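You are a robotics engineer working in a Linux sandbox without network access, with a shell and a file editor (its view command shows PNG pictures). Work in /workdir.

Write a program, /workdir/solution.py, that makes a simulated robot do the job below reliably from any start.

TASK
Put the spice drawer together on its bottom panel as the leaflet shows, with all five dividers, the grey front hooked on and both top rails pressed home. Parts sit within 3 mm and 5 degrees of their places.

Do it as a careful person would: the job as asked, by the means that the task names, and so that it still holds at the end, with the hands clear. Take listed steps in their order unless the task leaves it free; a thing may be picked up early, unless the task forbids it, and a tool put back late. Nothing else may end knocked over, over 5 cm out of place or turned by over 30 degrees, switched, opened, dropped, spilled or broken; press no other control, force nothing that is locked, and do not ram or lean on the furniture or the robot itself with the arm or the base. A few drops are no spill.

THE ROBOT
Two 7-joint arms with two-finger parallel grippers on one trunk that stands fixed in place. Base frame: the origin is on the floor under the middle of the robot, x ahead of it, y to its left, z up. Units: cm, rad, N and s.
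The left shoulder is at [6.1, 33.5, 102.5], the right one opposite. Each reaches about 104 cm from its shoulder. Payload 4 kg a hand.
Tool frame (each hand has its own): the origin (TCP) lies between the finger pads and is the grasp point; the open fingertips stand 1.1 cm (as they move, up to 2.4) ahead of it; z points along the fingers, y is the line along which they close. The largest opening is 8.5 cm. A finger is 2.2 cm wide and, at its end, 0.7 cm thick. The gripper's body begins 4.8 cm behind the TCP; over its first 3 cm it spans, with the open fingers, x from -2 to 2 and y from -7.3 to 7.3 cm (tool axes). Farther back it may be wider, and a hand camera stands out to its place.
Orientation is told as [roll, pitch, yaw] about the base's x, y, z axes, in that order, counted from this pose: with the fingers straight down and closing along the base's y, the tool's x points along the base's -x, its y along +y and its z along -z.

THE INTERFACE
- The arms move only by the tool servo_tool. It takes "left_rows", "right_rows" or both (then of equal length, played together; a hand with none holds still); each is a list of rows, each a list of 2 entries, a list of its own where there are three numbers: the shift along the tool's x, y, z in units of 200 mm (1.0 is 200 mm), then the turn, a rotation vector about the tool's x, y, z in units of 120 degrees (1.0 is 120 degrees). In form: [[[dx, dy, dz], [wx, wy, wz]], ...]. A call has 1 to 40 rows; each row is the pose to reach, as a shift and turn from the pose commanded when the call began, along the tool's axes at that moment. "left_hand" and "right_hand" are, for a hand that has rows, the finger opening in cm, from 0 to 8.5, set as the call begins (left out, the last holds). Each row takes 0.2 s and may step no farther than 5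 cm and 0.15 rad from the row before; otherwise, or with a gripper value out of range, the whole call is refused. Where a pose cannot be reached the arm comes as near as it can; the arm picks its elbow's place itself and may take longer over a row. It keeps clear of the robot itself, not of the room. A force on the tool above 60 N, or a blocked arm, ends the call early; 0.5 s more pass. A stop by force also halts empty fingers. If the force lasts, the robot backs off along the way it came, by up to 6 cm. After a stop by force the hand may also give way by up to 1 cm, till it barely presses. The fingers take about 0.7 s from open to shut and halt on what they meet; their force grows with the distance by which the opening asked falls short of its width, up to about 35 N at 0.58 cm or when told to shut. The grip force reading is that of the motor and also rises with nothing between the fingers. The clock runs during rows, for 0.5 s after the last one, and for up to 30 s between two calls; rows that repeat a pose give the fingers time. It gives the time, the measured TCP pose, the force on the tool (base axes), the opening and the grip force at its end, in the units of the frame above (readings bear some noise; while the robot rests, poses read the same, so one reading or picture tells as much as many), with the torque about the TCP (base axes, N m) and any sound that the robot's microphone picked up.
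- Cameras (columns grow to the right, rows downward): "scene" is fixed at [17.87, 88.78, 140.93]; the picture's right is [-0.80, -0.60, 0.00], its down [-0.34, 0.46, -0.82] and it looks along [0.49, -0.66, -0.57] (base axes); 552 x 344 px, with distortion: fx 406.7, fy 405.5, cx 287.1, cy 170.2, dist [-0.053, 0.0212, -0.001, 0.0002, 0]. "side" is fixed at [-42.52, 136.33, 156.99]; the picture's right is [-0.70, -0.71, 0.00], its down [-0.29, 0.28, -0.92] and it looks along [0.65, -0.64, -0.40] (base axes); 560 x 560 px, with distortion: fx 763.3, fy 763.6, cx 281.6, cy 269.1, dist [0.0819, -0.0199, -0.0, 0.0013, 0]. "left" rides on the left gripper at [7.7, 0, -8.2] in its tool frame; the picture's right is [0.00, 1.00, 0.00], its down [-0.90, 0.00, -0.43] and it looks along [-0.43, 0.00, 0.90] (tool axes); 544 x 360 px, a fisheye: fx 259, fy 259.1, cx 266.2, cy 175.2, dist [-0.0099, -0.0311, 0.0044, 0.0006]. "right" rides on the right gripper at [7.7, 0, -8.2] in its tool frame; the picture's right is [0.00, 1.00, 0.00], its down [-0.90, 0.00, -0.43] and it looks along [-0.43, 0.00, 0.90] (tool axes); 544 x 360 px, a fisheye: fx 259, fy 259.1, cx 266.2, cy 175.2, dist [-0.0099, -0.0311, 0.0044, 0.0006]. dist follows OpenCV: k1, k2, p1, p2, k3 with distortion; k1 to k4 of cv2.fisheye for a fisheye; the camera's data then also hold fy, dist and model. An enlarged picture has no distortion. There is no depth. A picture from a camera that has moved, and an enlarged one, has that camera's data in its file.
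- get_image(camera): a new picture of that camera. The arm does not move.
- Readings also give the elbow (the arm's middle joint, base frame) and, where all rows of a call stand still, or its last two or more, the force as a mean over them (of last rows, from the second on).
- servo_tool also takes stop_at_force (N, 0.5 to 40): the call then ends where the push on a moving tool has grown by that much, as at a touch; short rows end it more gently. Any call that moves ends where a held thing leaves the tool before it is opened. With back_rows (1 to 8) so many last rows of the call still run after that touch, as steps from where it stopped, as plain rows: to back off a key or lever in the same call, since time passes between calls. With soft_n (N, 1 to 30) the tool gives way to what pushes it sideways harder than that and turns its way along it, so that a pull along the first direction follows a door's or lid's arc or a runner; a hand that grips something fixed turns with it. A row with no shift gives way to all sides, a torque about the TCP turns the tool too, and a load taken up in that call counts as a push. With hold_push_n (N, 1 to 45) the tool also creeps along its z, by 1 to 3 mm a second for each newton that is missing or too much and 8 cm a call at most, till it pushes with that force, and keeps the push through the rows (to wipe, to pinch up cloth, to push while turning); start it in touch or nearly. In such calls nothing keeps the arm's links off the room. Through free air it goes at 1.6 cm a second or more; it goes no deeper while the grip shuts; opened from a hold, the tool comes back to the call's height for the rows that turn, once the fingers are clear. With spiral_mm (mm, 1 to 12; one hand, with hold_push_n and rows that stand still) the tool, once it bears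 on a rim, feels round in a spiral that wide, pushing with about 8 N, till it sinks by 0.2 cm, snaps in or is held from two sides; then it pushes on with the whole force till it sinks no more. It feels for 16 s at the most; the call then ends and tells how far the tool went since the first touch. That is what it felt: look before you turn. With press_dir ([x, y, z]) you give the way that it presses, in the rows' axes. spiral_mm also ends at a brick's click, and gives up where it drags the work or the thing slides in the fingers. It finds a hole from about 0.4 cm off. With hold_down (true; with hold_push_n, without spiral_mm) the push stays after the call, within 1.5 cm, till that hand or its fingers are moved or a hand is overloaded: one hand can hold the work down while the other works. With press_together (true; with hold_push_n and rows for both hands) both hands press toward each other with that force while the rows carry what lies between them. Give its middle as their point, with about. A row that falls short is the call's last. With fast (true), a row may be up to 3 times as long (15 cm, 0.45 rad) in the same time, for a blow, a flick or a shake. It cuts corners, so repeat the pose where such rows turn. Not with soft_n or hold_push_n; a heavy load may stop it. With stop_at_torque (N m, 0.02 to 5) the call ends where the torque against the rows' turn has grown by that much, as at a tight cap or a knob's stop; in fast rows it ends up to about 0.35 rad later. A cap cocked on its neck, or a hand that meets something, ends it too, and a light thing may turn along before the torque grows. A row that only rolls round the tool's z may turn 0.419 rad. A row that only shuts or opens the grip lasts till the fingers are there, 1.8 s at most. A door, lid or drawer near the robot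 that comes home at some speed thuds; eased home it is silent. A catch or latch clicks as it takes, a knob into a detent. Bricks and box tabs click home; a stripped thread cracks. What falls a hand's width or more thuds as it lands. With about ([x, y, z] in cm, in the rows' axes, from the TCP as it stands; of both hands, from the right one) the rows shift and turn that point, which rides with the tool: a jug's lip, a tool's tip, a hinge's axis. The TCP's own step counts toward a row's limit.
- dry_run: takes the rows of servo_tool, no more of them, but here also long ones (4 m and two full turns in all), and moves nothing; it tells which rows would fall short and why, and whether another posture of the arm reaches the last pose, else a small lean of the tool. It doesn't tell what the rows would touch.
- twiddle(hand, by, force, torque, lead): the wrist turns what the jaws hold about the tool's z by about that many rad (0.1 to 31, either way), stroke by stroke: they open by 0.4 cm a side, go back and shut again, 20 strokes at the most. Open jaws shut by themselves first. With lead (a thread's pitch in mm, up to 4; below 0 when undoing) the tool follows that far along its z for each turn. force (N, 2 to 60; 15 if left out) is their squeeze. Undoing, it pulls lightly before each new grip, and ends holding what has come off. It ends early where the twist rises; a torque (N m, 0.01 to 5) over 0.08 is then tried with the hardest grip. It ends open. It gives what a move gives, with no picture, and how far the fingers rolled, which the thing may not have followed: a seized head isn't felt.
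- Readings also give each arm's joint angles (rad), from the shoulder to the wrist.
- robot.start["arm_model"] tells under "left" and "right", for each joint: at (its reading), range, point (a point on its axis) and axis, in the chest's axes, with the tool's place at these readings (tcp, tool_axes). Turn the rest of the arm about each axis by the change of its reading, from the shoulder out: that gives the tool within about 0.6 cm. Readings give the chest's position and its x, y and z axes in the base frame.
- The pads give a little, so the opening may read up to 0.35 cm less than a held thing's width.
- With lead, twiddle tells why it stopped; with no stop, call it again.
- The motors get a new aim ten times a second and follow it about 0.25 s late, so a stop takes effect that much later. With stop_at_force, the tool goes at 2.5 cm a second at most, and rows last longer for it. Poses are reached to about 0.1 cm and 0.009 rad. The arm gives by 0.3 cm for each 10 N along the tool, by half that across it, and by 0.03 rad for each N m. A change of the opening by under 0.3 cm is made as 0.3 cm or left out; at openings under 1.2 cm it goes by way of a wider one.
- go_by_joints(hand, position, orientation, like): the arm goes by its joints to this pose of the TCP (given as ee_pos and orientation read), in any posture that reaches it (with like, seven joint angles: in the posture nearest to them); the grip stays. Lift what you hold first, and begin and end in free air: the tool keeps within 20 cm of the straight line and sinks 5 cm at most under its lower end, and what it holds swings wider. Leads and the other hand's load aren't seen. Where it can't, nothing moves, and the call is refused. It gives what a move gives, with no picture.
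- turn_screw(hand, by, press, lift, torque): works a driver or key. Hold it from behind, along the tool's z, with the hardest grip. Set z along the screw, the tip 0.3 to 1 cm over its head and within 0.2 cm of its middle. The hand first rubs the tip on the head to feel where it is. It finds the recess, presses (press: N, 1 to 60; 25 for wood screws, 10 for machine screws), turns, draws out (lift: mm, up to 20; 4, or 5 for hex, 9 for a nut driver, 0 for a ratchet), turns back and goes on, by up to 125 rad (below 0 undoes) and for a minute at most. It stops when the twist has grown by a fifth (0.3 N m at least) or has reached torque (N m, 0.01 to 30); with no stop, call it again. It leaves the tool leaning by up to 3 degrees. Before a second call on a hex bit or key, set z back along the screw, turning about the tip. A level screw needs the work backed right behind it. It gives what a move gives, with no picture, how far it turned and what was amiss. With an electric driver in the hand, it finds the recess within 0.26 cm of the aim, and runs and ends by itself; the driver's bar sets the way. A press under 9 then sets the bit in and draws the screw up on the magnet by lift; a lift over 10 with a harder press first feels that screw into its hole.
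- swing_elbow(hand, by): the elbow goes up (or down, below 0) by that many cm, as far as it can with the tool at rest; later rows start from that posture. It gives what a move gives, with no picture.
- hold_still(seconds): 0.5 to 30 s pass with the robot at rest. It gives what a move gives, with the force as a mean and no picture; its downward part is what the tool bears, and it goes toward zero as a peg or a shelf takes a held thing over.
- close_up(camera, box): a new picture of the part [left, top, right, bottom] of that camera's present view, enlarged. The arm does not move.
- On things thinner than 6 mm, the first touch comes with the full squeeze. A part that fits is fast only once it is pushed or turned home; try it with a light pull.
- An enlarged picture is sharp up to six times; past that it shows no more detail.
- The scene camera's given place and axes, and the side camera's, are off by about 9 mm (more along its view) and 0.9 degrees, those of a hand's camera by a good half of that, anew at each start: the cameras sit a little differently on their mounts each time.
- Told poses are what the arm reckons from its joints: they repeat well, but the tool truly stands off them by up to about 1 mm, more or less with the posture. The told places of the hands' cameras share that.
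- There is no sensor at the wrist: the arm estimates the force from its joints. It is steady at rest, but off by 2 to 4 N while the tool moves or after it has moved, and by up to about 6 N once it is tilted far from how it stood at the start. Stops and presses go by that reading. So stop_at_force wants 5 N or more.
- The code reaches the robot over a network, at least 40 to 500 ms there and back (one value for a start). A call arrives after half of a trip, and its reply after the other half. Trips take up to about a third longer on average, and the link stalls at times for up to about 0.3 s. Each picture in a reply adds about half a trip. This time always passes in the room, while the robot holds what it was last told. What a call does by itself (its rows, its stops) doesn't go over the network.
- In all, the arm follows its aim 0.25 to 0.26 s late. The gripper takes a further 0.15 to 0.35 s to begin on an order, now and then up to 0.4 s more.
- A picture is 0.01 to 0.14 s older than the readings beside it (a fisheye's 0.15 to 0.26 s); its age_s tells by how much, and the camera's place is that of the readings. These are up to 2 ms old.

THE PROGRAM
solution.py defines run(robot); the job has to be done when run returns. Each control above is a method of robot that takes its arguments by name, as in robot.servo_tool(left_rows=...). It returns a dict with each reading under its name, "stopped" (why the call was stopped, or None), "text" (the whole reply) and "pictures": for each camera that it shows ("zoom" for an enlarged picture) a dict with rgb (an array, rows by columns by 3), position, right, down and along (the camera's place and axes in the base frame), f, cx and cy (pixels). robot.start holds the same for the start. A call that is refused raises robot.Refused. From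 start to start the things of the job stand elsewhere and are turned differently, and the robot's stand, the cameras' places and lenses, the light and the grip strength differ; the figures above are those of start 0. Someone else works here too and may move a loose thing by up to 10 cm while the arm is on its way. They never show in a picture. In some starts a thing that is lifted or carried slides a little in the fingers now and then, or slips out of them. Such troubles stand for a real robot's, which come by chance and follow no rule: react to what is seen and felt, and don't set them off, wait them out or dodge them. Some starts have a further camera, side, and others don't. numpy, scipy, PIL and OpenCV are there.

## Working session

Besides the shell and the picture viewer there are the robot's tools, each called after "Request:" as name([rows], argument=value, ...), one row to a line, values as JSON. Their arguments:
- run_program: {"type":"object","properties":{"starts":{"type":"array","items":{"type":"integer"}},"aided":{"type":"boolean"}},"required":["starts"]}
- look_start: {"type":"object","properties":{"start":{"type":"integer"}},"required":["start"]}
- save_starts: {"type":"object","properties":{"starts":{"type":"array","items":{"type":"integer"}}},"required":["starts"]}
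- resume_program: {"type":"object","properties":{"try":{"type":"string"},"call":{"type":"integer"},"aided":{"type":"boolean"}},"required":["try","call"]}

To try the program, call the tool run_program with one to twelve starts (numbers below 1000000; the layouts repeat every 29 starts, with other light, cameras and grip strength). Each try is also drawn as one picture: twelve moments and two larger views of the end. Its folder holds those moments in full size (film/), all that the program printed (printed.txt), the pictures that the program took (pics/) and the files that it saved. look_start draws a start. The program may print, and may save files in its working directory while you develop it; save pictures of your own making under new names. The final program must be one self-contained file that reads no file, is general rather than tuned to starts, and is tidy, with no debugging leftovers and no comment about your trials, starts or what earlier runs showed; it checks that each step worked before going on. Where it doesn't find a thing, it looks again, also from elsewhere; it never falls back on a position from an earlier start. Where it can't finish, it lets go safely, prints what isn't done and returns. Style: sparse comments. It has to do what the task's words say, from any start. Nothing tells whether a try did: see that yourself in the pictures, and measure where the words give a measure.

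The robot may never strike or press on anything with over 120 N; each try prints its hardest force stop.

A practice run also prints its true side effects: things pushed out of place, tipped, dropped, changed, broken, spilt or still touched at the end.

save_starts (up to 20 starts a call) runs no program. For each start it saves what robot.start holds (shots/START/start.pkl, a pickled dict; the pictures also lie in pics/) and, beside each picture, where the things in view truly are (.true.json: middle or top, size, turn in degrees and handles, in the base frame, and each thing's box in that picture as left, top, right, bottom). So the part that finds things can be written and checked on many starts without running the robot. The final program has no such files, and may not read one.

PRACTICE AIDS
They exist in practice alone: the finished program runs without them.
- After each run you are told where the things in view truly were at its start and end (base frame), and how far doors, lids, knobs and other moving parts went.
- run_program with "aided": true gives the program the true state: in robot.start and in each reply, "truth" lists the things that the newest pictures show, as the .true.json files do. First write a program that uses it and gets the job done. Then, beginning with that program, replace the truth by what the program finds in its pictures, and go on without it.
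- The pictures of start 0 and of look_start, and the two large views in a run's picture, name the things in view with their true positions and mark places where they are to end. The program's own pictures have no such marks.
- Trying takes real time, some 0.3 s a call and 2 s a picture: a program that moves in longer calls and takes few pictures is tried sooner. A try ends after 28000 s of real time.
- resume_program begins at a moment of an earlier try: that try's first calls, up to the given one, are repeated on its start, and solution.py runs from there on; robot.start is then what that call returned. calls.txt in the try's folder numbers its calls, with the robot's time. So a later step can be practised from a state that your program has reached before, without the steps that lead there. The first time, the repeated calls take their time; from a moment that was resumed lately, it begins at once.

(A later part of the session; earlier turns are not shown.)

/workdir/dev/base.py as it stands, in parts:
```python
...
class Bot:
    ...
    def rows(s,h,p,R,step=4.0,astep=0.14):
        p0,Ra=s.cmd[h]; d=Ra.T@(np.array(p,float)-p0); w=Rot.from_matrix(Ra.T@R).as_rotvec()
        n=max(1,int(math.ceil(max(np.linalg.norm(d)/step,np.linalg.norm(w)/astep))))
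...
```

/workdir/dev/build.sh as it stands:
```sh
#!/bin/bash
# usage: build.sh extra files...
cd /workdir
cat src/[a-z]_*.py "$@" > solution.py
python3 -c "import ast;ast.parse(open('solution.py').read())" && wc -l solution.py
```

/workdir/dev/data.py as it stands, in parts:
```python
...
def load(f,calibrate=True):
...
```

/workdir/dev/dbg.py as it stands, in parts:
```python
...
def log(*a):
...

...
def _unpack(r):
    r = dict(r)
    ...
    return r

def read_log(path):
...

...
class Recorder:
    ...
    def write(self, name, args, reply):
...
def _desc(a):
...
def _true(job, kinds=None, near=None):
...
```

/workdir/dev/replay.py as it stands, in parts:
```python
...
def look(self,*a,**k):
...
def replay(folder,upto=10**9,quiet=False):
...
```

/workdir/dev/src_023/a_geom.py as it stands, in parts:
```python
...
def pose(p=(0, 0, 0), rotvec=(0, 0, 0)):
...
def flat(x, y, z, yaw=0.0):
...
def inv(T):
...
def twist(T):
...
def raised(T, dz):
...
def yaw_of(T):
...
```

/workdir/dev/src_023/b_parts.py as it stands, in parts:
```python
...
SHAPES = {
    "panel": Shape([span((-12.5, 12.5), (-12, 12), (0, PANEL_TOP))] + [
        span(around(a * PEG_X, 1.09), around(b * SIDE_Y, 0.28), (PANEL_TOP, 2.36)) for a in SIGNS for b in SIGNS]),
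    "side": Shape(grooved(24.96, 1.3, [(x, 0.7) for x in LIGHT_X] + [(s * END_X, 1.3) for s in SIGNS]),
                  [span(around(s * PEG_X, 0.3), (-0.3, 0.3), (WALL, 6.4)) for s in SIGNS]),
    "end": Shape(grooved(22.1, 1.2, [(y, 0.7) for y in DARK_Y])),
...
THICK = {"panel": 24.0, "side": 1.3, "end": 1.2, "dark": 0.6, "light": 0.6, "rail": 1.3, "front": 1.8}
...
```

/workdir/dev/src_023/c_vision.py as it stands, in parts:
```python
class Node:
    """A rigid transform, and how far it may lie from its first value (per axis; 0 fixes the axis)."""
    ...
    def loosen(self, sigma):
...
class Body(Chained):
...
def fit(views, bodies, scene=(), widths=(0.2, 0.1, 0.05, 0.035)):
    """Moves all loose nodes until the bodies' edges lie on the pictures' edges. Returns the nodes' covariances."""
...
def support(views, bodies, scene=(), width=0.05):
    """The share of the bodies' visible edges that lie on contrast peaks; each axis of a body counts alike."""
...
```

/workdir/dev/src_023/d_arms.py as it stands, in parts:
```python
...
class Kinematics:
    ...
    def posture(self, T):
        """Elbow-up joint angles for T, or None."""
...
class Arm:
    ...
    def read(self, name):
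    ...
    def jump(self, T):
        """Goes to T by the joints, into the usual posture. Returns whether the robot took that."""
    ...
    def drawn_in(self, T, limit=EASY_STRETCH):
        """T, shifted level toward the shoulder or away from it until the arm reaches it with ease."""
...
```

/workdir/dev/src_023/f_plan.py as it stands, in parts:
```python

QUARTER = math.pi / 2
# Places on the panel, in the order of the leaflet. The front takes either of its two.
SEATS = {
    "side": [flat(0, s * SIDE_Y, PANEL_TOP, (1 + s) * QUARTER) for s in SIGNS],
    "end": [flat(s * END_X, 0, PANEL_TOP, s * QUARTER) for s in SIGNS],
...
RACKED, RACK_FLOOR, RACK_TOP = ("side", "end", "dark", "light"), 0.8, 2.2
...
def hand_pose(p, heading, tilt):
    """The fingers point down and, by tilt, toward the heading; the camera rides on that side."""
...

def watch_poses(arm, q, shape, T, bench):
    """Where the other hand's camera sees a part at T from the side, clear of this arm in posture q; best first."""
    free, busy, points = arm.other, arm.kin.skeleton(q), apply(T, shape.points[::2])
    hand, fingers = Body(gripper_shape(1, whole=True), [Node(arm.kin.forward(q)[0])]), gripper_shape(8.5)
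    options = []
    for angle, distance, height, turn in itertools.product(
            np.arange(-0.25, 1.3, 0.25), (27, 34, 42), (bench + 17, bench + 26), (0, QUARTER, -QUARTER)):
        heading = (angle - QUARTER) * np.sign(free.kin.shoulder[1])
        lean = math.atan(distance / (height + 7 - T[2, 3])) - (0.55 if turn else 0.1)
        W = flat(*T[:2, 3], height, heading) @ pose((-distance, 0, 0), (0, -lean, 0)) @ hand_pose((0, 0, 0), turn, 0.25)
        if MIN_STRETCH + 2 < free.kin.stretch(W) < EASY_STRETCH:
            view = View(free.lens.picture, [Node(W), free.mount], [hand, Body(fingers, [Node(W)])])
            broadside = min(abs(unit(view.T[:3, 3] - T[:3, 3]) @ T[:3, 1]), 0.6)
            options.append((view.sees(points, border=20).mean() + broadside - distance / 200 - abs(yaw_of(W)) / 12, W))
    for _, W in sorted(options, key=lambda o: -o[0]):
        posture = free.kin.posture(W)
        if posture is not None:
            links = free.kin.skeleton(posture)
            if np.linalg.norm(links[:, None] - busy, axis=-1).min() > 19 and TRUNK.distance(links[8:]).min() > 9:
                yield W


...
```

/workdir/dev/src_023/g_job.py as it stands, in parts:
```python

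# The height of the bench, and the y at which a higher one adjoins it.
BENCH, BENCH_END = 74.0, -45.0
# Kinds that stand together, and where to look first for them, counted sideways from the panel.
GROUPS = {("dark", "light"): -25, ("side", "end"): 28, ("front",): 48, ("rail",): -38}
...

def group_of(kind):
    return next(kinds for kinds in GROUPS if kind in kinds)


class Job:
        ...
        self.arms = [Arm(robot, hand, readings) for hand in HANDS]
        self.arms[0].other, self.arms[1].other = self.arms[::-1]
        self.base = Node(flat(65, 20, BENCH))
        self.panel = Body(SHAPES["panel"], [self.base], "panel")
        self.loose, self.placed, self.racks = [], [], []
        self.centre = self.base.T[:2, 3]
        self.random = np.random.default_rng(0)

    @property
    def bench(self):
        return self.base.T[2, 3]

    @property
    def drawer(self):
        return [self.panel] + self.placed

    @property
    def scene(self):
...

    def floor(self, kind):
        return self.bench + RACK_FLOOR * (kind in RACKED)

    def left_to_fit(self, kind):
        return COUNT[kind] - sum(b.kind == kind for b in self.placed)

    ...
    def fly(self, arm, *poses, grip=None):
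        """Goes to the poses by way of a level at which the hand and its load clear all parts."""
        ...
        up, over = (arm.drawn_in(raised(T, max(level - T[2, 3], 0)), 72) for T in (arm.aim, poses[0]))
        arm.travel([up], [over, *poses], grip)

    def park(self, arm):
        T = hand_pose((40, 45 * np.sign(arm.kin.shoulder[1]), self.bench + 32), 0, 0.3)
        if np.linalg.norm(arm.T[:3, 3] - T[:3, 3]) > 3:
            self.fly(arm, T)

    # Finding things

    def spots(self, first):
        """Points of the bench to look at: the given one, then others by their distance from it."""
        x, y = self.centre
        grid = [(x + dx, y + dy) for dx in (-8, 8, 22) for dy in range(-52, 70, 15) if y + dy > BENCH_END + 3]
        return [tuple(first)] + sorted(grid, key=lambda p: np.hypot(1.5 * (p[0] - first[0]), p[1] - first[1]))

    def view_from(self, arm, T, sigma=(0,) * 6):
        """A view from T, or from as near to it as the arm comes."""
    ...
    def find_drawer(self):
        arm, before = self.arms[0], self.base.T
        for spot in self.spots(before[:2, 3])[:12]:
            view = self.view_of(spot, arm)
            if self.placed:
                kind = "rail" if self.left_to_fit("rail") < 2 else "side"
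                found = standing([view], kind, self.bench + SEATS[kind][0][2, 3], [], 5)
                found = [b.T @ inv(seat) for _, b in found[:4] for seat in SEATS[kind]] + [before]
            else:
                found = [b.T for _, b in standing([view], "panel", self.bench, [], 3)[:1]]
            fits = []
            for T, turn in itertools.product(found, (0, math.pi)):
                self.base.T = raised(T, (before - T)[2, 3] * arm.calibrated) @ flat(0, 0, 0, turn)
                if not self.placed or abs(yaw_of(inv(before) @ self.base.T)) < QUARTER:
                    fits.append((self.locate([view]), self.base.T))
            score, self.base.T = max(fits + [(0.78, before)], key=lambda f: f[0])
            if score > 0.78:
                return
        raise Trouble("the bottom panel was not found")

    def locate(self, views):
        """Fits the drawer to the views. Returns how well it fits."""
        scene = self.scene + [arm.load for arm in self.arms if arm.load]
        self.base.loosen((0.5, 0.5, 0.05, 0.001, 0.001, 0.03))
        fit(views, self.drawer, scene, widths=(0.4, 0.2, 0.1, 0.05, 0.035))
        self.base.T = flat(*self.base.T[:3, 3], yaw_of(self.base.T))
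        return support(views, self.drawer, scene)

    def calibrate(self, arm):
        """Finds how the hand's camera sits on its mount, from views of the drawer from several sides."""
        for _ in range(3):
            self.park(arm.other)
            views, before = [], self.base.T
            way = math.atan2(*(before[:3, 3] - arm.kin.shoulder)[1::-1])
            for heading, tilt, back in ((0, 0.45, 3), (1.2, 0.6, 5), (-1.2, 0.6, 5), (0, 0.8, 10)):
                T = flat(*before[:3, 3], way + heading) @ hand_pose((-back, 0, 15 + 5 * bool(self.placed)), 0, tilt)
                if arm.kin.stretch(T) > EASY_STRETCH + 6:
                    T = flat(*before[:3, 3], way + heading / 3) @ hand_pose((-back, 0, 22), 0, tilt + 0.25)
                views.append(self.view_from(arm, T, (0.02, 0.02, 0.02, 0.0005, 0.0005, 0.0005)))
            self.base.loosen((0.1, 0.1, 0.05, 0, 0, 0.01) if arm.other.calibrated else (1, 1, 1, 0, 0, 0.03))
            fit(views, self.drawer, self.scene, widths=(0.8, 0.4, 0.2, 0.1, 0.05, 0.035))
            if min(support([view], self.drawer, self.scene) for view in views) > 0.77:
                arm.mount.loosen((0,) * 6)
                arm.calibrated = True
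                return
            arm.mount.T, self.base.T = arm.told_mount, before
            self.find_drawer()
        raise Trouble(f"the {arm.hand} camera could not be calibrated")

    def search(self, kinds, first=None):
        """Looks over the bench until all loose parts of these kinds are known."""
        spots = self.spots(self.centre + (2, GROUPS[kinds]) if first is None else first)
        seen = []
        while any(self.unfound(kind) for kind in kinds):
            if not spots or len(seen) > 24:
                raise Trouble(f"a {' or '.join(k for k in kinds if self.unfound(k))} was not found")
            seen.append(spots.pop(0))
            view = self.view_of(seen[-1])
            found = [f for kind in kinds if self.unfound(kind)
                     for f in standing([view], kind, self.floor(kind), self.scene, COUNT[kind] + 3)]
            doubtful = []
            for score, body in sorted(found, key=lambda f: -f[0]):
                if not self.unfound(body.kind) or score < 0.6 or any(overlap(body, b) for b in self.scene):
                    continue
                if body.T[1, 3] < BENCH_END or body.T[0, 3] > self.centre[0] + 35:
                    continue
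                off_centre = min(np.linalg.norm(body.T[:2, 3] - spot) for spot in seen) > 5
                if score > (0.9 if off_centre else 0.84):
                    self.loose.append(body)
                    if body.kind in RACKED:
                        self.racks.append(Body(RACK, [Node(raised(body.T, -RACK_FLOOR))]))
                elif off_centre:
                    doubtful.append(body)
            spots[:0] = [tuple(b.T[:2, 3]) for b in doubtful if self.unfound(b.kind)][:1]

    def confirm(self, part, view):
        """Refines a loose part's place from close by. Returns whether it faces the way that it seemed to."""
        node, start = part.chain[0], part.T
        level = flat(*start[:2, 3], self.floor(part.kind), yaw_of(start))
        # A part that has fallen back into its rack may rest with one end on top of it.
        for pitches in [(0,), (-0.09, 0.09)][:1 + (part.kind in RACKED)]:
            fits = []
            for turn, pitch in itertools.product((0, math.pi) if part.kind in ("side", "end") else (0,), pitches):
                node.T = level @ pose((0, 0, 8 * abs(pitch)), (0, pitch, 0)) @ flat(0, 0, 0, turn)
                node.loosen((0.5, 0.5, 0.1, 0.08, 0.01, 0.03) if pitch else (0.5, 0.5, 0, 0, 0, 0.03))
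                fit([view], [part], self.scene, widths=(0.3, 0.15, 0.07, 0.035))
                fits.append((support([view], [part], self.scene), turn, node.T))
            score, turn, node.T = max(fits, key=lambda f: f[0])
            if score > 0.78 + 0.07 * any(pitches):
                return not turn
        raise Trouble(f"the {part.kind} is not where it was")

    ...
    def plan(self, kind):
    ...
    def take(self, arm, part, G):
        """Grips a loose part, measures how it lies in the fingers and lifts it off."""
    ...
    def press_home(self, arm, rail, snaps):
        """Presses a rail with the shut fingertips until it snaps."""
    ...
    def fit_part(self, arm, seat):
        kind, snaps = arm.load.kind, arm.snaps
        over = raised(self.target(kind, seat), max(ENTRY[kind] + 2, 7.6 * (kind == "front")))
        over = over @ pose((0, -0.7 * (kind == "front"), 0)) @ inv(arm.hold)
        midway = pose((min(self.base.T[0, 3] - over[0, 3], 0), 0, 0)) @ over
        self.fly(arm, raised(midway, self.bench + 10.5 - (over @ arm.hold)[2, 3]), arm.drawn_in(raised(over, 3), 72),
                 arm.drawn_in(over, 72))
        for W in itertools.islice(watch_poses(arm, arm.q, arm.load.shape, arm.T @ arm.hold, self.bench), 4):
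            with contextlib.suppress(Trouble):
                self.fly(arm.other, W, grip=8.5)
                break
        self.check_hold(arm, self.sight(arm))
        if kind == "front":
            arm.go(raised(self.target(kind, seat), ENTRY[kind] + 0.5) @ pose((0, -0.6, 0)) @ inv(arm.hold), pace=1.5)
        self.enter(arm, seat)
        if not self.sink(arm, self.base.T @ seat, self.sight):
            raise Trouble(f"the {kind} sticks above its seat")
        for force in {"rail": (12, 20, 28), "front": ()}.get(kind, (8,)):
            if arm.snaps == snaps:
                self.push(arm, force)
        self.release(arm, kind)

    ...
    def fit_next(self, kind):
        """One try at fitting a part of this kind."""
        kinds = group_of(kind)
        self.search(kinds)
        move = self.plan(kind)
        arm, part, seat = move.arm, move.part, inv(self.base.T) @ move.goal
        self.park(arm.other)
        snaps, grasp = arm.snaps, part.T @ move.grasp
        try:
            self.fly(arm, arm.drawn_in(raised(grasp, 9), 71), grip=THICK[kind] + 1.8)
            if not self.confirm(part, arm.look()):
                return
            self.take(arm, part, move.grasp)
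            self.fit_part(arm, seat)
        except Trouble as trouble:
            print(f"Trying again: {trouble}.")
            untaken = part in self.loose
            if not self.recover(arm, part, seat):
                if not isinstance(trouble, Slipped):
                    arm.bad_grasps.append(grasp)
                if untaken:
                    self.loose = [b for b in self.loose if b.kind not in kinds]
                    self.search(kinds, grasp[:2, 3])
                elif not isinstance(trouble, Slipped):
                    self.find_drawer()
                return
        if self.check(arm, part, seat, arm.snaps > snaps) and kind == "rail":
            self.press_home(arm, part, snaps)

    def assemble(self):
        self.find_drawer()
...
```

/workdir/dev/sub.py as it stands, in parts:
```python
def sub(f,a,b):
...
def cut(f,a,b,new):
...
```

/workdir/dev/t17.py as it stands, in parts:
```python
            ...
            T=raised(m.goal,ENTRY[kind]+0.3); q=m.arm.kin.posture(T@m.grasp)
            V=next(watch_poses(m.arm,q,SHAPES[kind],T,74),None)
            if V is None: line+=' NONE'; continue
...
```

```bash
cd /workdir && cat > /tmp/ed.py <<'EOF'
exec(open('/workdir/dev/sub.py').read())
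cut('g_job.py','''    @property
    def bench(self):''','''    @property
    def drawer''','')
cut('g_job.py','''    def floor(self''','''    def left_to_fit''','')
sub('g_job.py','''def group_of(kind):''','''def floor_of(kind):
    return BENCH + RACK_FLOOR * (kind in RACKED)


def on_bench(T):
    return flat(*T[:2, 3], BENCH, yaw_of(T))


def group_of(kind):''')
s=open('/workdir/src/g_job.py').read().replace('self.floor(','floor_of(').replace(', self.bench), 4)','), 4)').replace('self.bench','BENCH'); open('/workdir/src/g_job.py','w').write(s)
sub('g_job.py','''# The height of the bench, and the y at which a higher one adjoins it.
BENCH, BENCH_END = 74.0, -45.0
''','')
sub('f_plan.py','''QUARTER = math.pi / 2
''','''QUARTER = math.pi / 2
# The height of the bench, and the y at which a higher one adjoins it.
BENCH, BENCH_END = 74.0, -45.0
''')
sub('f_plan.py','def watch_poses(arm, q, shape, T, bench):','def watch_poses(arm, q, shape, T):')
sub('f_plan.py','(bench + 17, bench + 26)','(BENCH + 17, BENCH + 26)')
sub('g_job.py','self.base.T = raised(T, (before - T)[2, 3] * arm.calibrated) @ flat(0, 0, 0, turn)','self.base.T = T @ flat(0, 0, 0, turn)')
sub('g_job.py','''        self.base.loosen((0.5, 0.5, 0.05, 0.001, 0.001, 0.03))
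''','''        if self.arms[0].calibrated:
            self.base.T = on_bench(self.base.T)
        self.base.loosen((0.5, 0.5, 0.05, 0.001, 0.001, 0.03))
''')
sub('g_job.py','''            self.base.loosen((0.1, 0.1, 0.05, 0, 0, 0.01) if arm.other.calibrated else (1, 1, 1, 0, 0, 0.03))
''','''            self.base.T = on_bench(before)
            self.base.loosen((0.1, 0.1, 0, 0, 0, 0.01) if arm.other.calibrated else (1, 1, 0, 0, 0, 0.03))
''')
sub('g_job.py','''        node, start = part.chain[0], part.T
        level = flat(*start[:2, 3], floor_of(part.kind), yaw_of(start))
''','''        node, level = part.chain[0], flat(*part.T[:2, 3], floor_of(part.kind), yaw_of(part.T))
''')
cut('g_job.py','    def park(self','    # Finding things','''    def park(self, arm):
        """Takes the hand out of the way, and untwists the arm."""
        T = hand_pose((49, 46 * np.sign(arm.kin.shoulder[1]), BENCH + 31), 0, 0)
        if np.linalg.norm(arm.T[:3, 3] - T[:3, 3]) > 3:
            self.fly(arm, T)
            if np.abs(arm.q - arm.kin.posture(T)).max() > 1.7:
                arm.jump(T)

''')
sub('g_job.py','''            self.press_home(arm, part, snaps)
''','''            self.press_home(arm, part, snaps)
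        self.park(arm.other)
''')
EOF
python3 /tmp/ed.py; sed -i 's/,T,74),None)/,T),None)/' dev/t17.py; cat dev/replay.py; grep -n "bench" src/*.py dev/dbg.py | head -20
```

```text
# usage: replay.py run_folder [upto] ; replays the log offline with the present sources
import glob,sys
for f in sorted(glob.glob(__import__('os').environ.get('SRC','/workdir/src')+'/[a-z]_*.py'))+['/workdir/dev/dbg.py']: exec(compile(open(f).read(),f,'exec'))
sys.path.insert(0,'/workdir/dev')
from mont import mont
def overlay(view,bodies,scene=(),up=1,width=0.05):
    im=cv2.resize(view.rgb[:,:,::-1].astype(np.uint8),None,fx=up,fy=up,interpolation=cv2.INTER_CUBIC)
    for e in read_edges([view],bodies,scene,0.25):
        m,w=e.match(width)
        for uv,n,ww in zip(e.uv,e.normal,w):
            t=np.array([n[1],-n[0]])*2.0/up
            a=((uv-t+0.5)*up-0.5)*16; b=((uv+t+0.5)*up-0.5)*16
            cv2.line(im,tuple(map(int,a)),tuple(map(int,b)),(0,255,0) if ww>0.2 else (0,0,255),1,cv2.LINE_AA,4)
    return im
VIEWS={}
_look=Arm.look
def look(self,*a,**k):
    v=_look(self,*a,**k); VIEWS[self.robot.n]=v
    for n in sorted(VIEWS)[:-12]: del VIEWS[n]
    return v
Arm.look=look
def replay(folder,upto=10**9,quiet=False):
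    if quiet: _OUT[0]=open('/dev/null','w')
    R=Recorder(None,folder+'/log.pkl',upto,record=False)
    job=Job(R)
    try: job.assemble()
    except (EndOfLog,Trouble) as e: print('ended:',repr(e))
    _OUT[0]=sys.stdout
    return job
if __name__=='__main__' and len(sys.argv)>1 and sys.argv[0].endswith('replay.py'):
    job=replay(sys.argv[1],*[int(a) for a in sys.argv[2:3]])
src/e_find.py:3:# Warmth (log of red over blue) and lightness of each part's top, counted from those of the bench.
src/f_plan.py:4:# The height of the bench, and the y at which a higher one adjoins it.
src/g_job.py:16:def on_bench(T):
src/g_job.py:71:        """Points of the bench to look at: the given one, then others by their distance from it."""
src/g_job.py:115:            self.base.T = on_bench(self.base.T)
src/g_job.py:132:            self.base.T = on_bench(before)
src/g_job.py:144:        """Looks over the bench until all loose parts of these kinds are known."""
```

```bash
cd /workdir && cat > /tmp/t.py <<'EOF'
import sys; sys.argv=['x']
exec(open('/workdir/dev/replay.py').read())
import re
for s in (114,118,112,120,117):
    d=f'/workdir/runs/023_start{s}'
    L=read_log(d+'/log.pkl')
    class R: start=_unpack(L[0][2]); n=0
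    tr=open(d+'/trace.txt').read()
    m=re.search(r'\[(\d+)-(\d+)\] calibrate\(left\) -> None \[(.*?)\] panel@\[(.*?)\]/(\S+)',tr)
    a,b=int(m.group(1)),int(m.group(2)); old=np.array(m.group(3).split(),float); P=np.array(m.group(4).split(),float)
    job=Job(R); arm=job.arms[0]
    def view(n,sigma=(0,)*6):
        for k in range(1,n+1):
            if isinstance(L[k][2],dict): arm.readings.update(L[k][2])
        R.get_image=lambda camera: _unpack(L[n][2])
        return arm.look(sigma=sigma)
    views=[view(n,(0.02,0.02,0.02,0.0005,0.0005,0.0005)) for n in range(a+1,b+1) if L[n][0]=='get_image']
    job.base.T=flat(P[0]+0.4,P[1]-0.3,74,math.radians(float(m.group(5)))); job.base.loosen((1,1,0,0,0,0.03))
    fit(views,job.drawer,job.scene,widths=(0.8,0.4,0.2,0.1,0.05,0.035))
    print(s,'old',old,'new',twist(inv(arm.told_mount)@arm.mount.T),[round(support([v],job.drawer),2) for v in views])
    new=arm.mount.T; arm.mount.loosen((0,)*6)
    for mount,z in ((arm.told_mount@pose(old[:3],old[3:]),P[2]),(new,74)):
        arm.mount.T=mount; out=[]
        for c in re.finditer(r'\[(\d+)-\d+\] confirm\((\w+)@\[(.*?)\]/(\S+), view\) -> True.*true \w+\[(.*?)\]',tr):
            n=int(c.group(1)); kind=c.group(2)
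            if L[n][1]['camera']!='left': continue
            p=np.array(c.group(3).split(),float); t=np.array(c.group(5).split(','),float)
            part=Body(SHAPES[kind],[Node(flat(p[0],p[1],z+0.8*(kind in RACKED),math.radians(float(c.group(4)))),(0.5,0.5,0,0,0,0.03))],kind)
            v=view(n); fit([v],[part],[],widths=(0.3,0.15,0.07,0.035))
            out.append((*(part.T[:2,3]-t[:2]),support([v],[part])))
        out=np.array(out); print('   mean',out.mean(0),'rms',np.sqrt((out[:,:2]**2).mean(0)),'min',out[:,2].min().round(2))
EOF
python3 /tmp/t.py
```

```text
114 old [-0.297  0.04  -0.457 -0.007  0.009 -0.002] new [-0.301  0.002 -0.628 -0.007  0.01  -0.002] [0.94, 0.94, 0.96, 0.97]
   mean [0.17  0.034 0.946] rms [0.201 0.108] min 0.83
   mean [0.174 0.025 0.961] rms [0.194 0.105] min 0.81
118 old [-0.577 -0.567  0.437 -0.004 -0.002 -0.001] new [-0.572 -0.545  0.589 -0.004 -0.002 -0.   ] [0.97, 0.97, 0.96, 0.98]
   mean [0.062 0.076 0.978] rms [0.071 0.094] min 0.95
   mean [0.058 0.068 0.978] rms [0.069 0.088] min 0.95
112 old [-0.195 -0.469  0.671  0.009 -0.005 -0.001] new [-0.195 -0.452  0.788  0.009 -0.005 -0.001] [0.95, 0.96, 0.94, 0.95]
   mean [-0.056 -0.069  0.985] rms [0.093 0.102] min 0.92
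   mean [-0.039 -0.075  0.986] rms [0.085 0.108] min 0.92
120 old [ 0.276 -0.351 -0.22  -0.    -0.005  0.003] new [ 0.277 -0.335 -0.105 -0.    -0.005  0.004] [0.95, 0.93, 0.94, 0.95]
   mean [ 0.11  -0.003  0.982] rms [0.127 0.09 ] min 0.92
   mean [ 0.108 -0.002  0.982] rms [0.126 0.091] min 0.92
117 old [-0.098 -0.274  0.046  0.002 -0.003  0.009] new [-0.102 -0.277 -0.034  0.002 -0.003  0.009] [0.94, 0.96, 0.93, 0.96]
   mean [-0.098 -0.023  0.967] rms [0.115 0.076] min 0.9
   mean [-0.098 -0.013  0.968] rms [0.117 0.073] min 0.9
```

```bash
cd /workdir && python3 dev/slips.py '0*' 2>&1 | cut -c1-200; ls runs | cut -d_ -f1 | sort | uniq -c | tr '\n' ' '
```

```text
016_start102 99 held 1.2 moved [ 0.  -0.   2.5] stopped in row 4 ( []
017_start101 195 held 0.61 moved [-1.2  6.7  9.8] stopped in row 5 ( []
017_start106 167 held 0.59 moved [-8.8 25.   9.7] stopped in row 10  []
017_start111 268 held 0.6 moved [-1.4  3.6  9.7] stopped in row 5 ( []
023_start101 464 held 1.29 moved [0.  0.1 2.6] stopped in row 4 ( []
023_start112 70 held 1.29 moved [ -2.9 -19.1   3.6] stopped in row 12  []
023_start119 289 held 0.6 moved [-0.   0.1  2.5] stopped in row 4 ( []
      1 003       1 004       1 005       1 006       1 007       1 008       1 009       1 010       1 011       1 012       4 013      12 014       4 015      12 016      12 017       1 018       1 019       1 020       2 021       1 022      12 023 
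```

```bash
cd /workdir && cat > dev/drop.py <<'EOF'

# development only: let parts fall in mid-carry
DROP = {'armed': None, 'at': None}
_play = Arm.play
def play(self, rows, grip=None, **o):
    if DROP['armed'] is not None and self.load and len(rows) > 6:
        k = 2 + int(DROP['armed'] * (len(rows) - 4)); DROP['armed'] = None
        load, self.load = self.load, None
        _play(self, rows[:k])
        DROP['at'] = self.T @ load.chain[1].T
        log(f"  DROP {load.kind} at {_desc(DROP['at'])} row {k}/{len(rows)}")
        _play(self, rows[k:k + 3], THICK[load.kind] + 0.7)
        self.load = load
        return _play(self, [self.aim] * 4, 0)
    return _play(self, rows, grip, **o)
Arm.play = play
EOF
cat > dev/x7.py <<'EOF'

def _run(robot):
    job = Job(robot)
    rng = np.random.default_rng(int(abs(robot.start['left_ee_pos'][0] * 1000 + robot.start['pictures']['left']['rgb'].sum())))
    stage = rng.choice(['side', 'end', 'dark', 'light'])
    fit_next = job.fit_next
    class Stop(Exception): pass
    def fn(kind):
        if kind != stage: return fit_next(kind)
        kinds = {'side': ['side', 'side'], 'end': ['end', 'end'], 'dark': ['dark', 'dark'], 'light': ['light', 'light']}[kind]
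        f0 = rng.uniform(0, 1)
        for i, kind in enumerate(kinds):
            move = job.plan(kind); arm, part = move.arm, move.part
            job.park(arm.other)
            try:
                job.fly(arm, arm.drawn_in(raised(part.T @ move.grasp, 9), 71), grip=THICK[kind] + 1.8)
                job.confirm(part, arm.look()); job.take(arm, part, move.grasp)
                DROP['armed'] = (f0 + 0.5 * i) % 1
                job.fit_part(arm, inv(job.base.T) @ move.goal)
            except Slipped as e: pass
            arm.move(raised(arm.aim, 4))
            x, y = DROP['at'][:2, 3]; views = []
            for dx, dy in ((-5, -9), (5, -9), (5, 9), (-5, 9)):
                v = job.view_from(arm, hand_pose((x + dx - 8, y + dy, BENCH + 24), 0, 0.5))
                views.append((v.picture, v.T, [(b.shape.boxes, b.T) for b in v.screens]))
            log('  TRUE', _true(job, [kind]))
            pickle.dump(dict(kind=kind, at=DROP['at'], home=part.home, views=views, truth=robot.truth, racks=[b.T for b in job.racks],
                             scene=[(b.kind, b.T) for b in job.scene], placed=len(job.placed), q=arm.q, hand=arm.hand), open(f'drop{i}.pkl', 'wb'))
        raise Stop
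    job.fit_next = fn
    try: job.assemble()
    except Stop: print('stage', stage)
EOF
dev/build.sh dev/dbg.py dev/drop.py dev/x7.py && rm -rf dev/src_024 && cp -r src dev/src_024
```

```text
1565 solution.py
```

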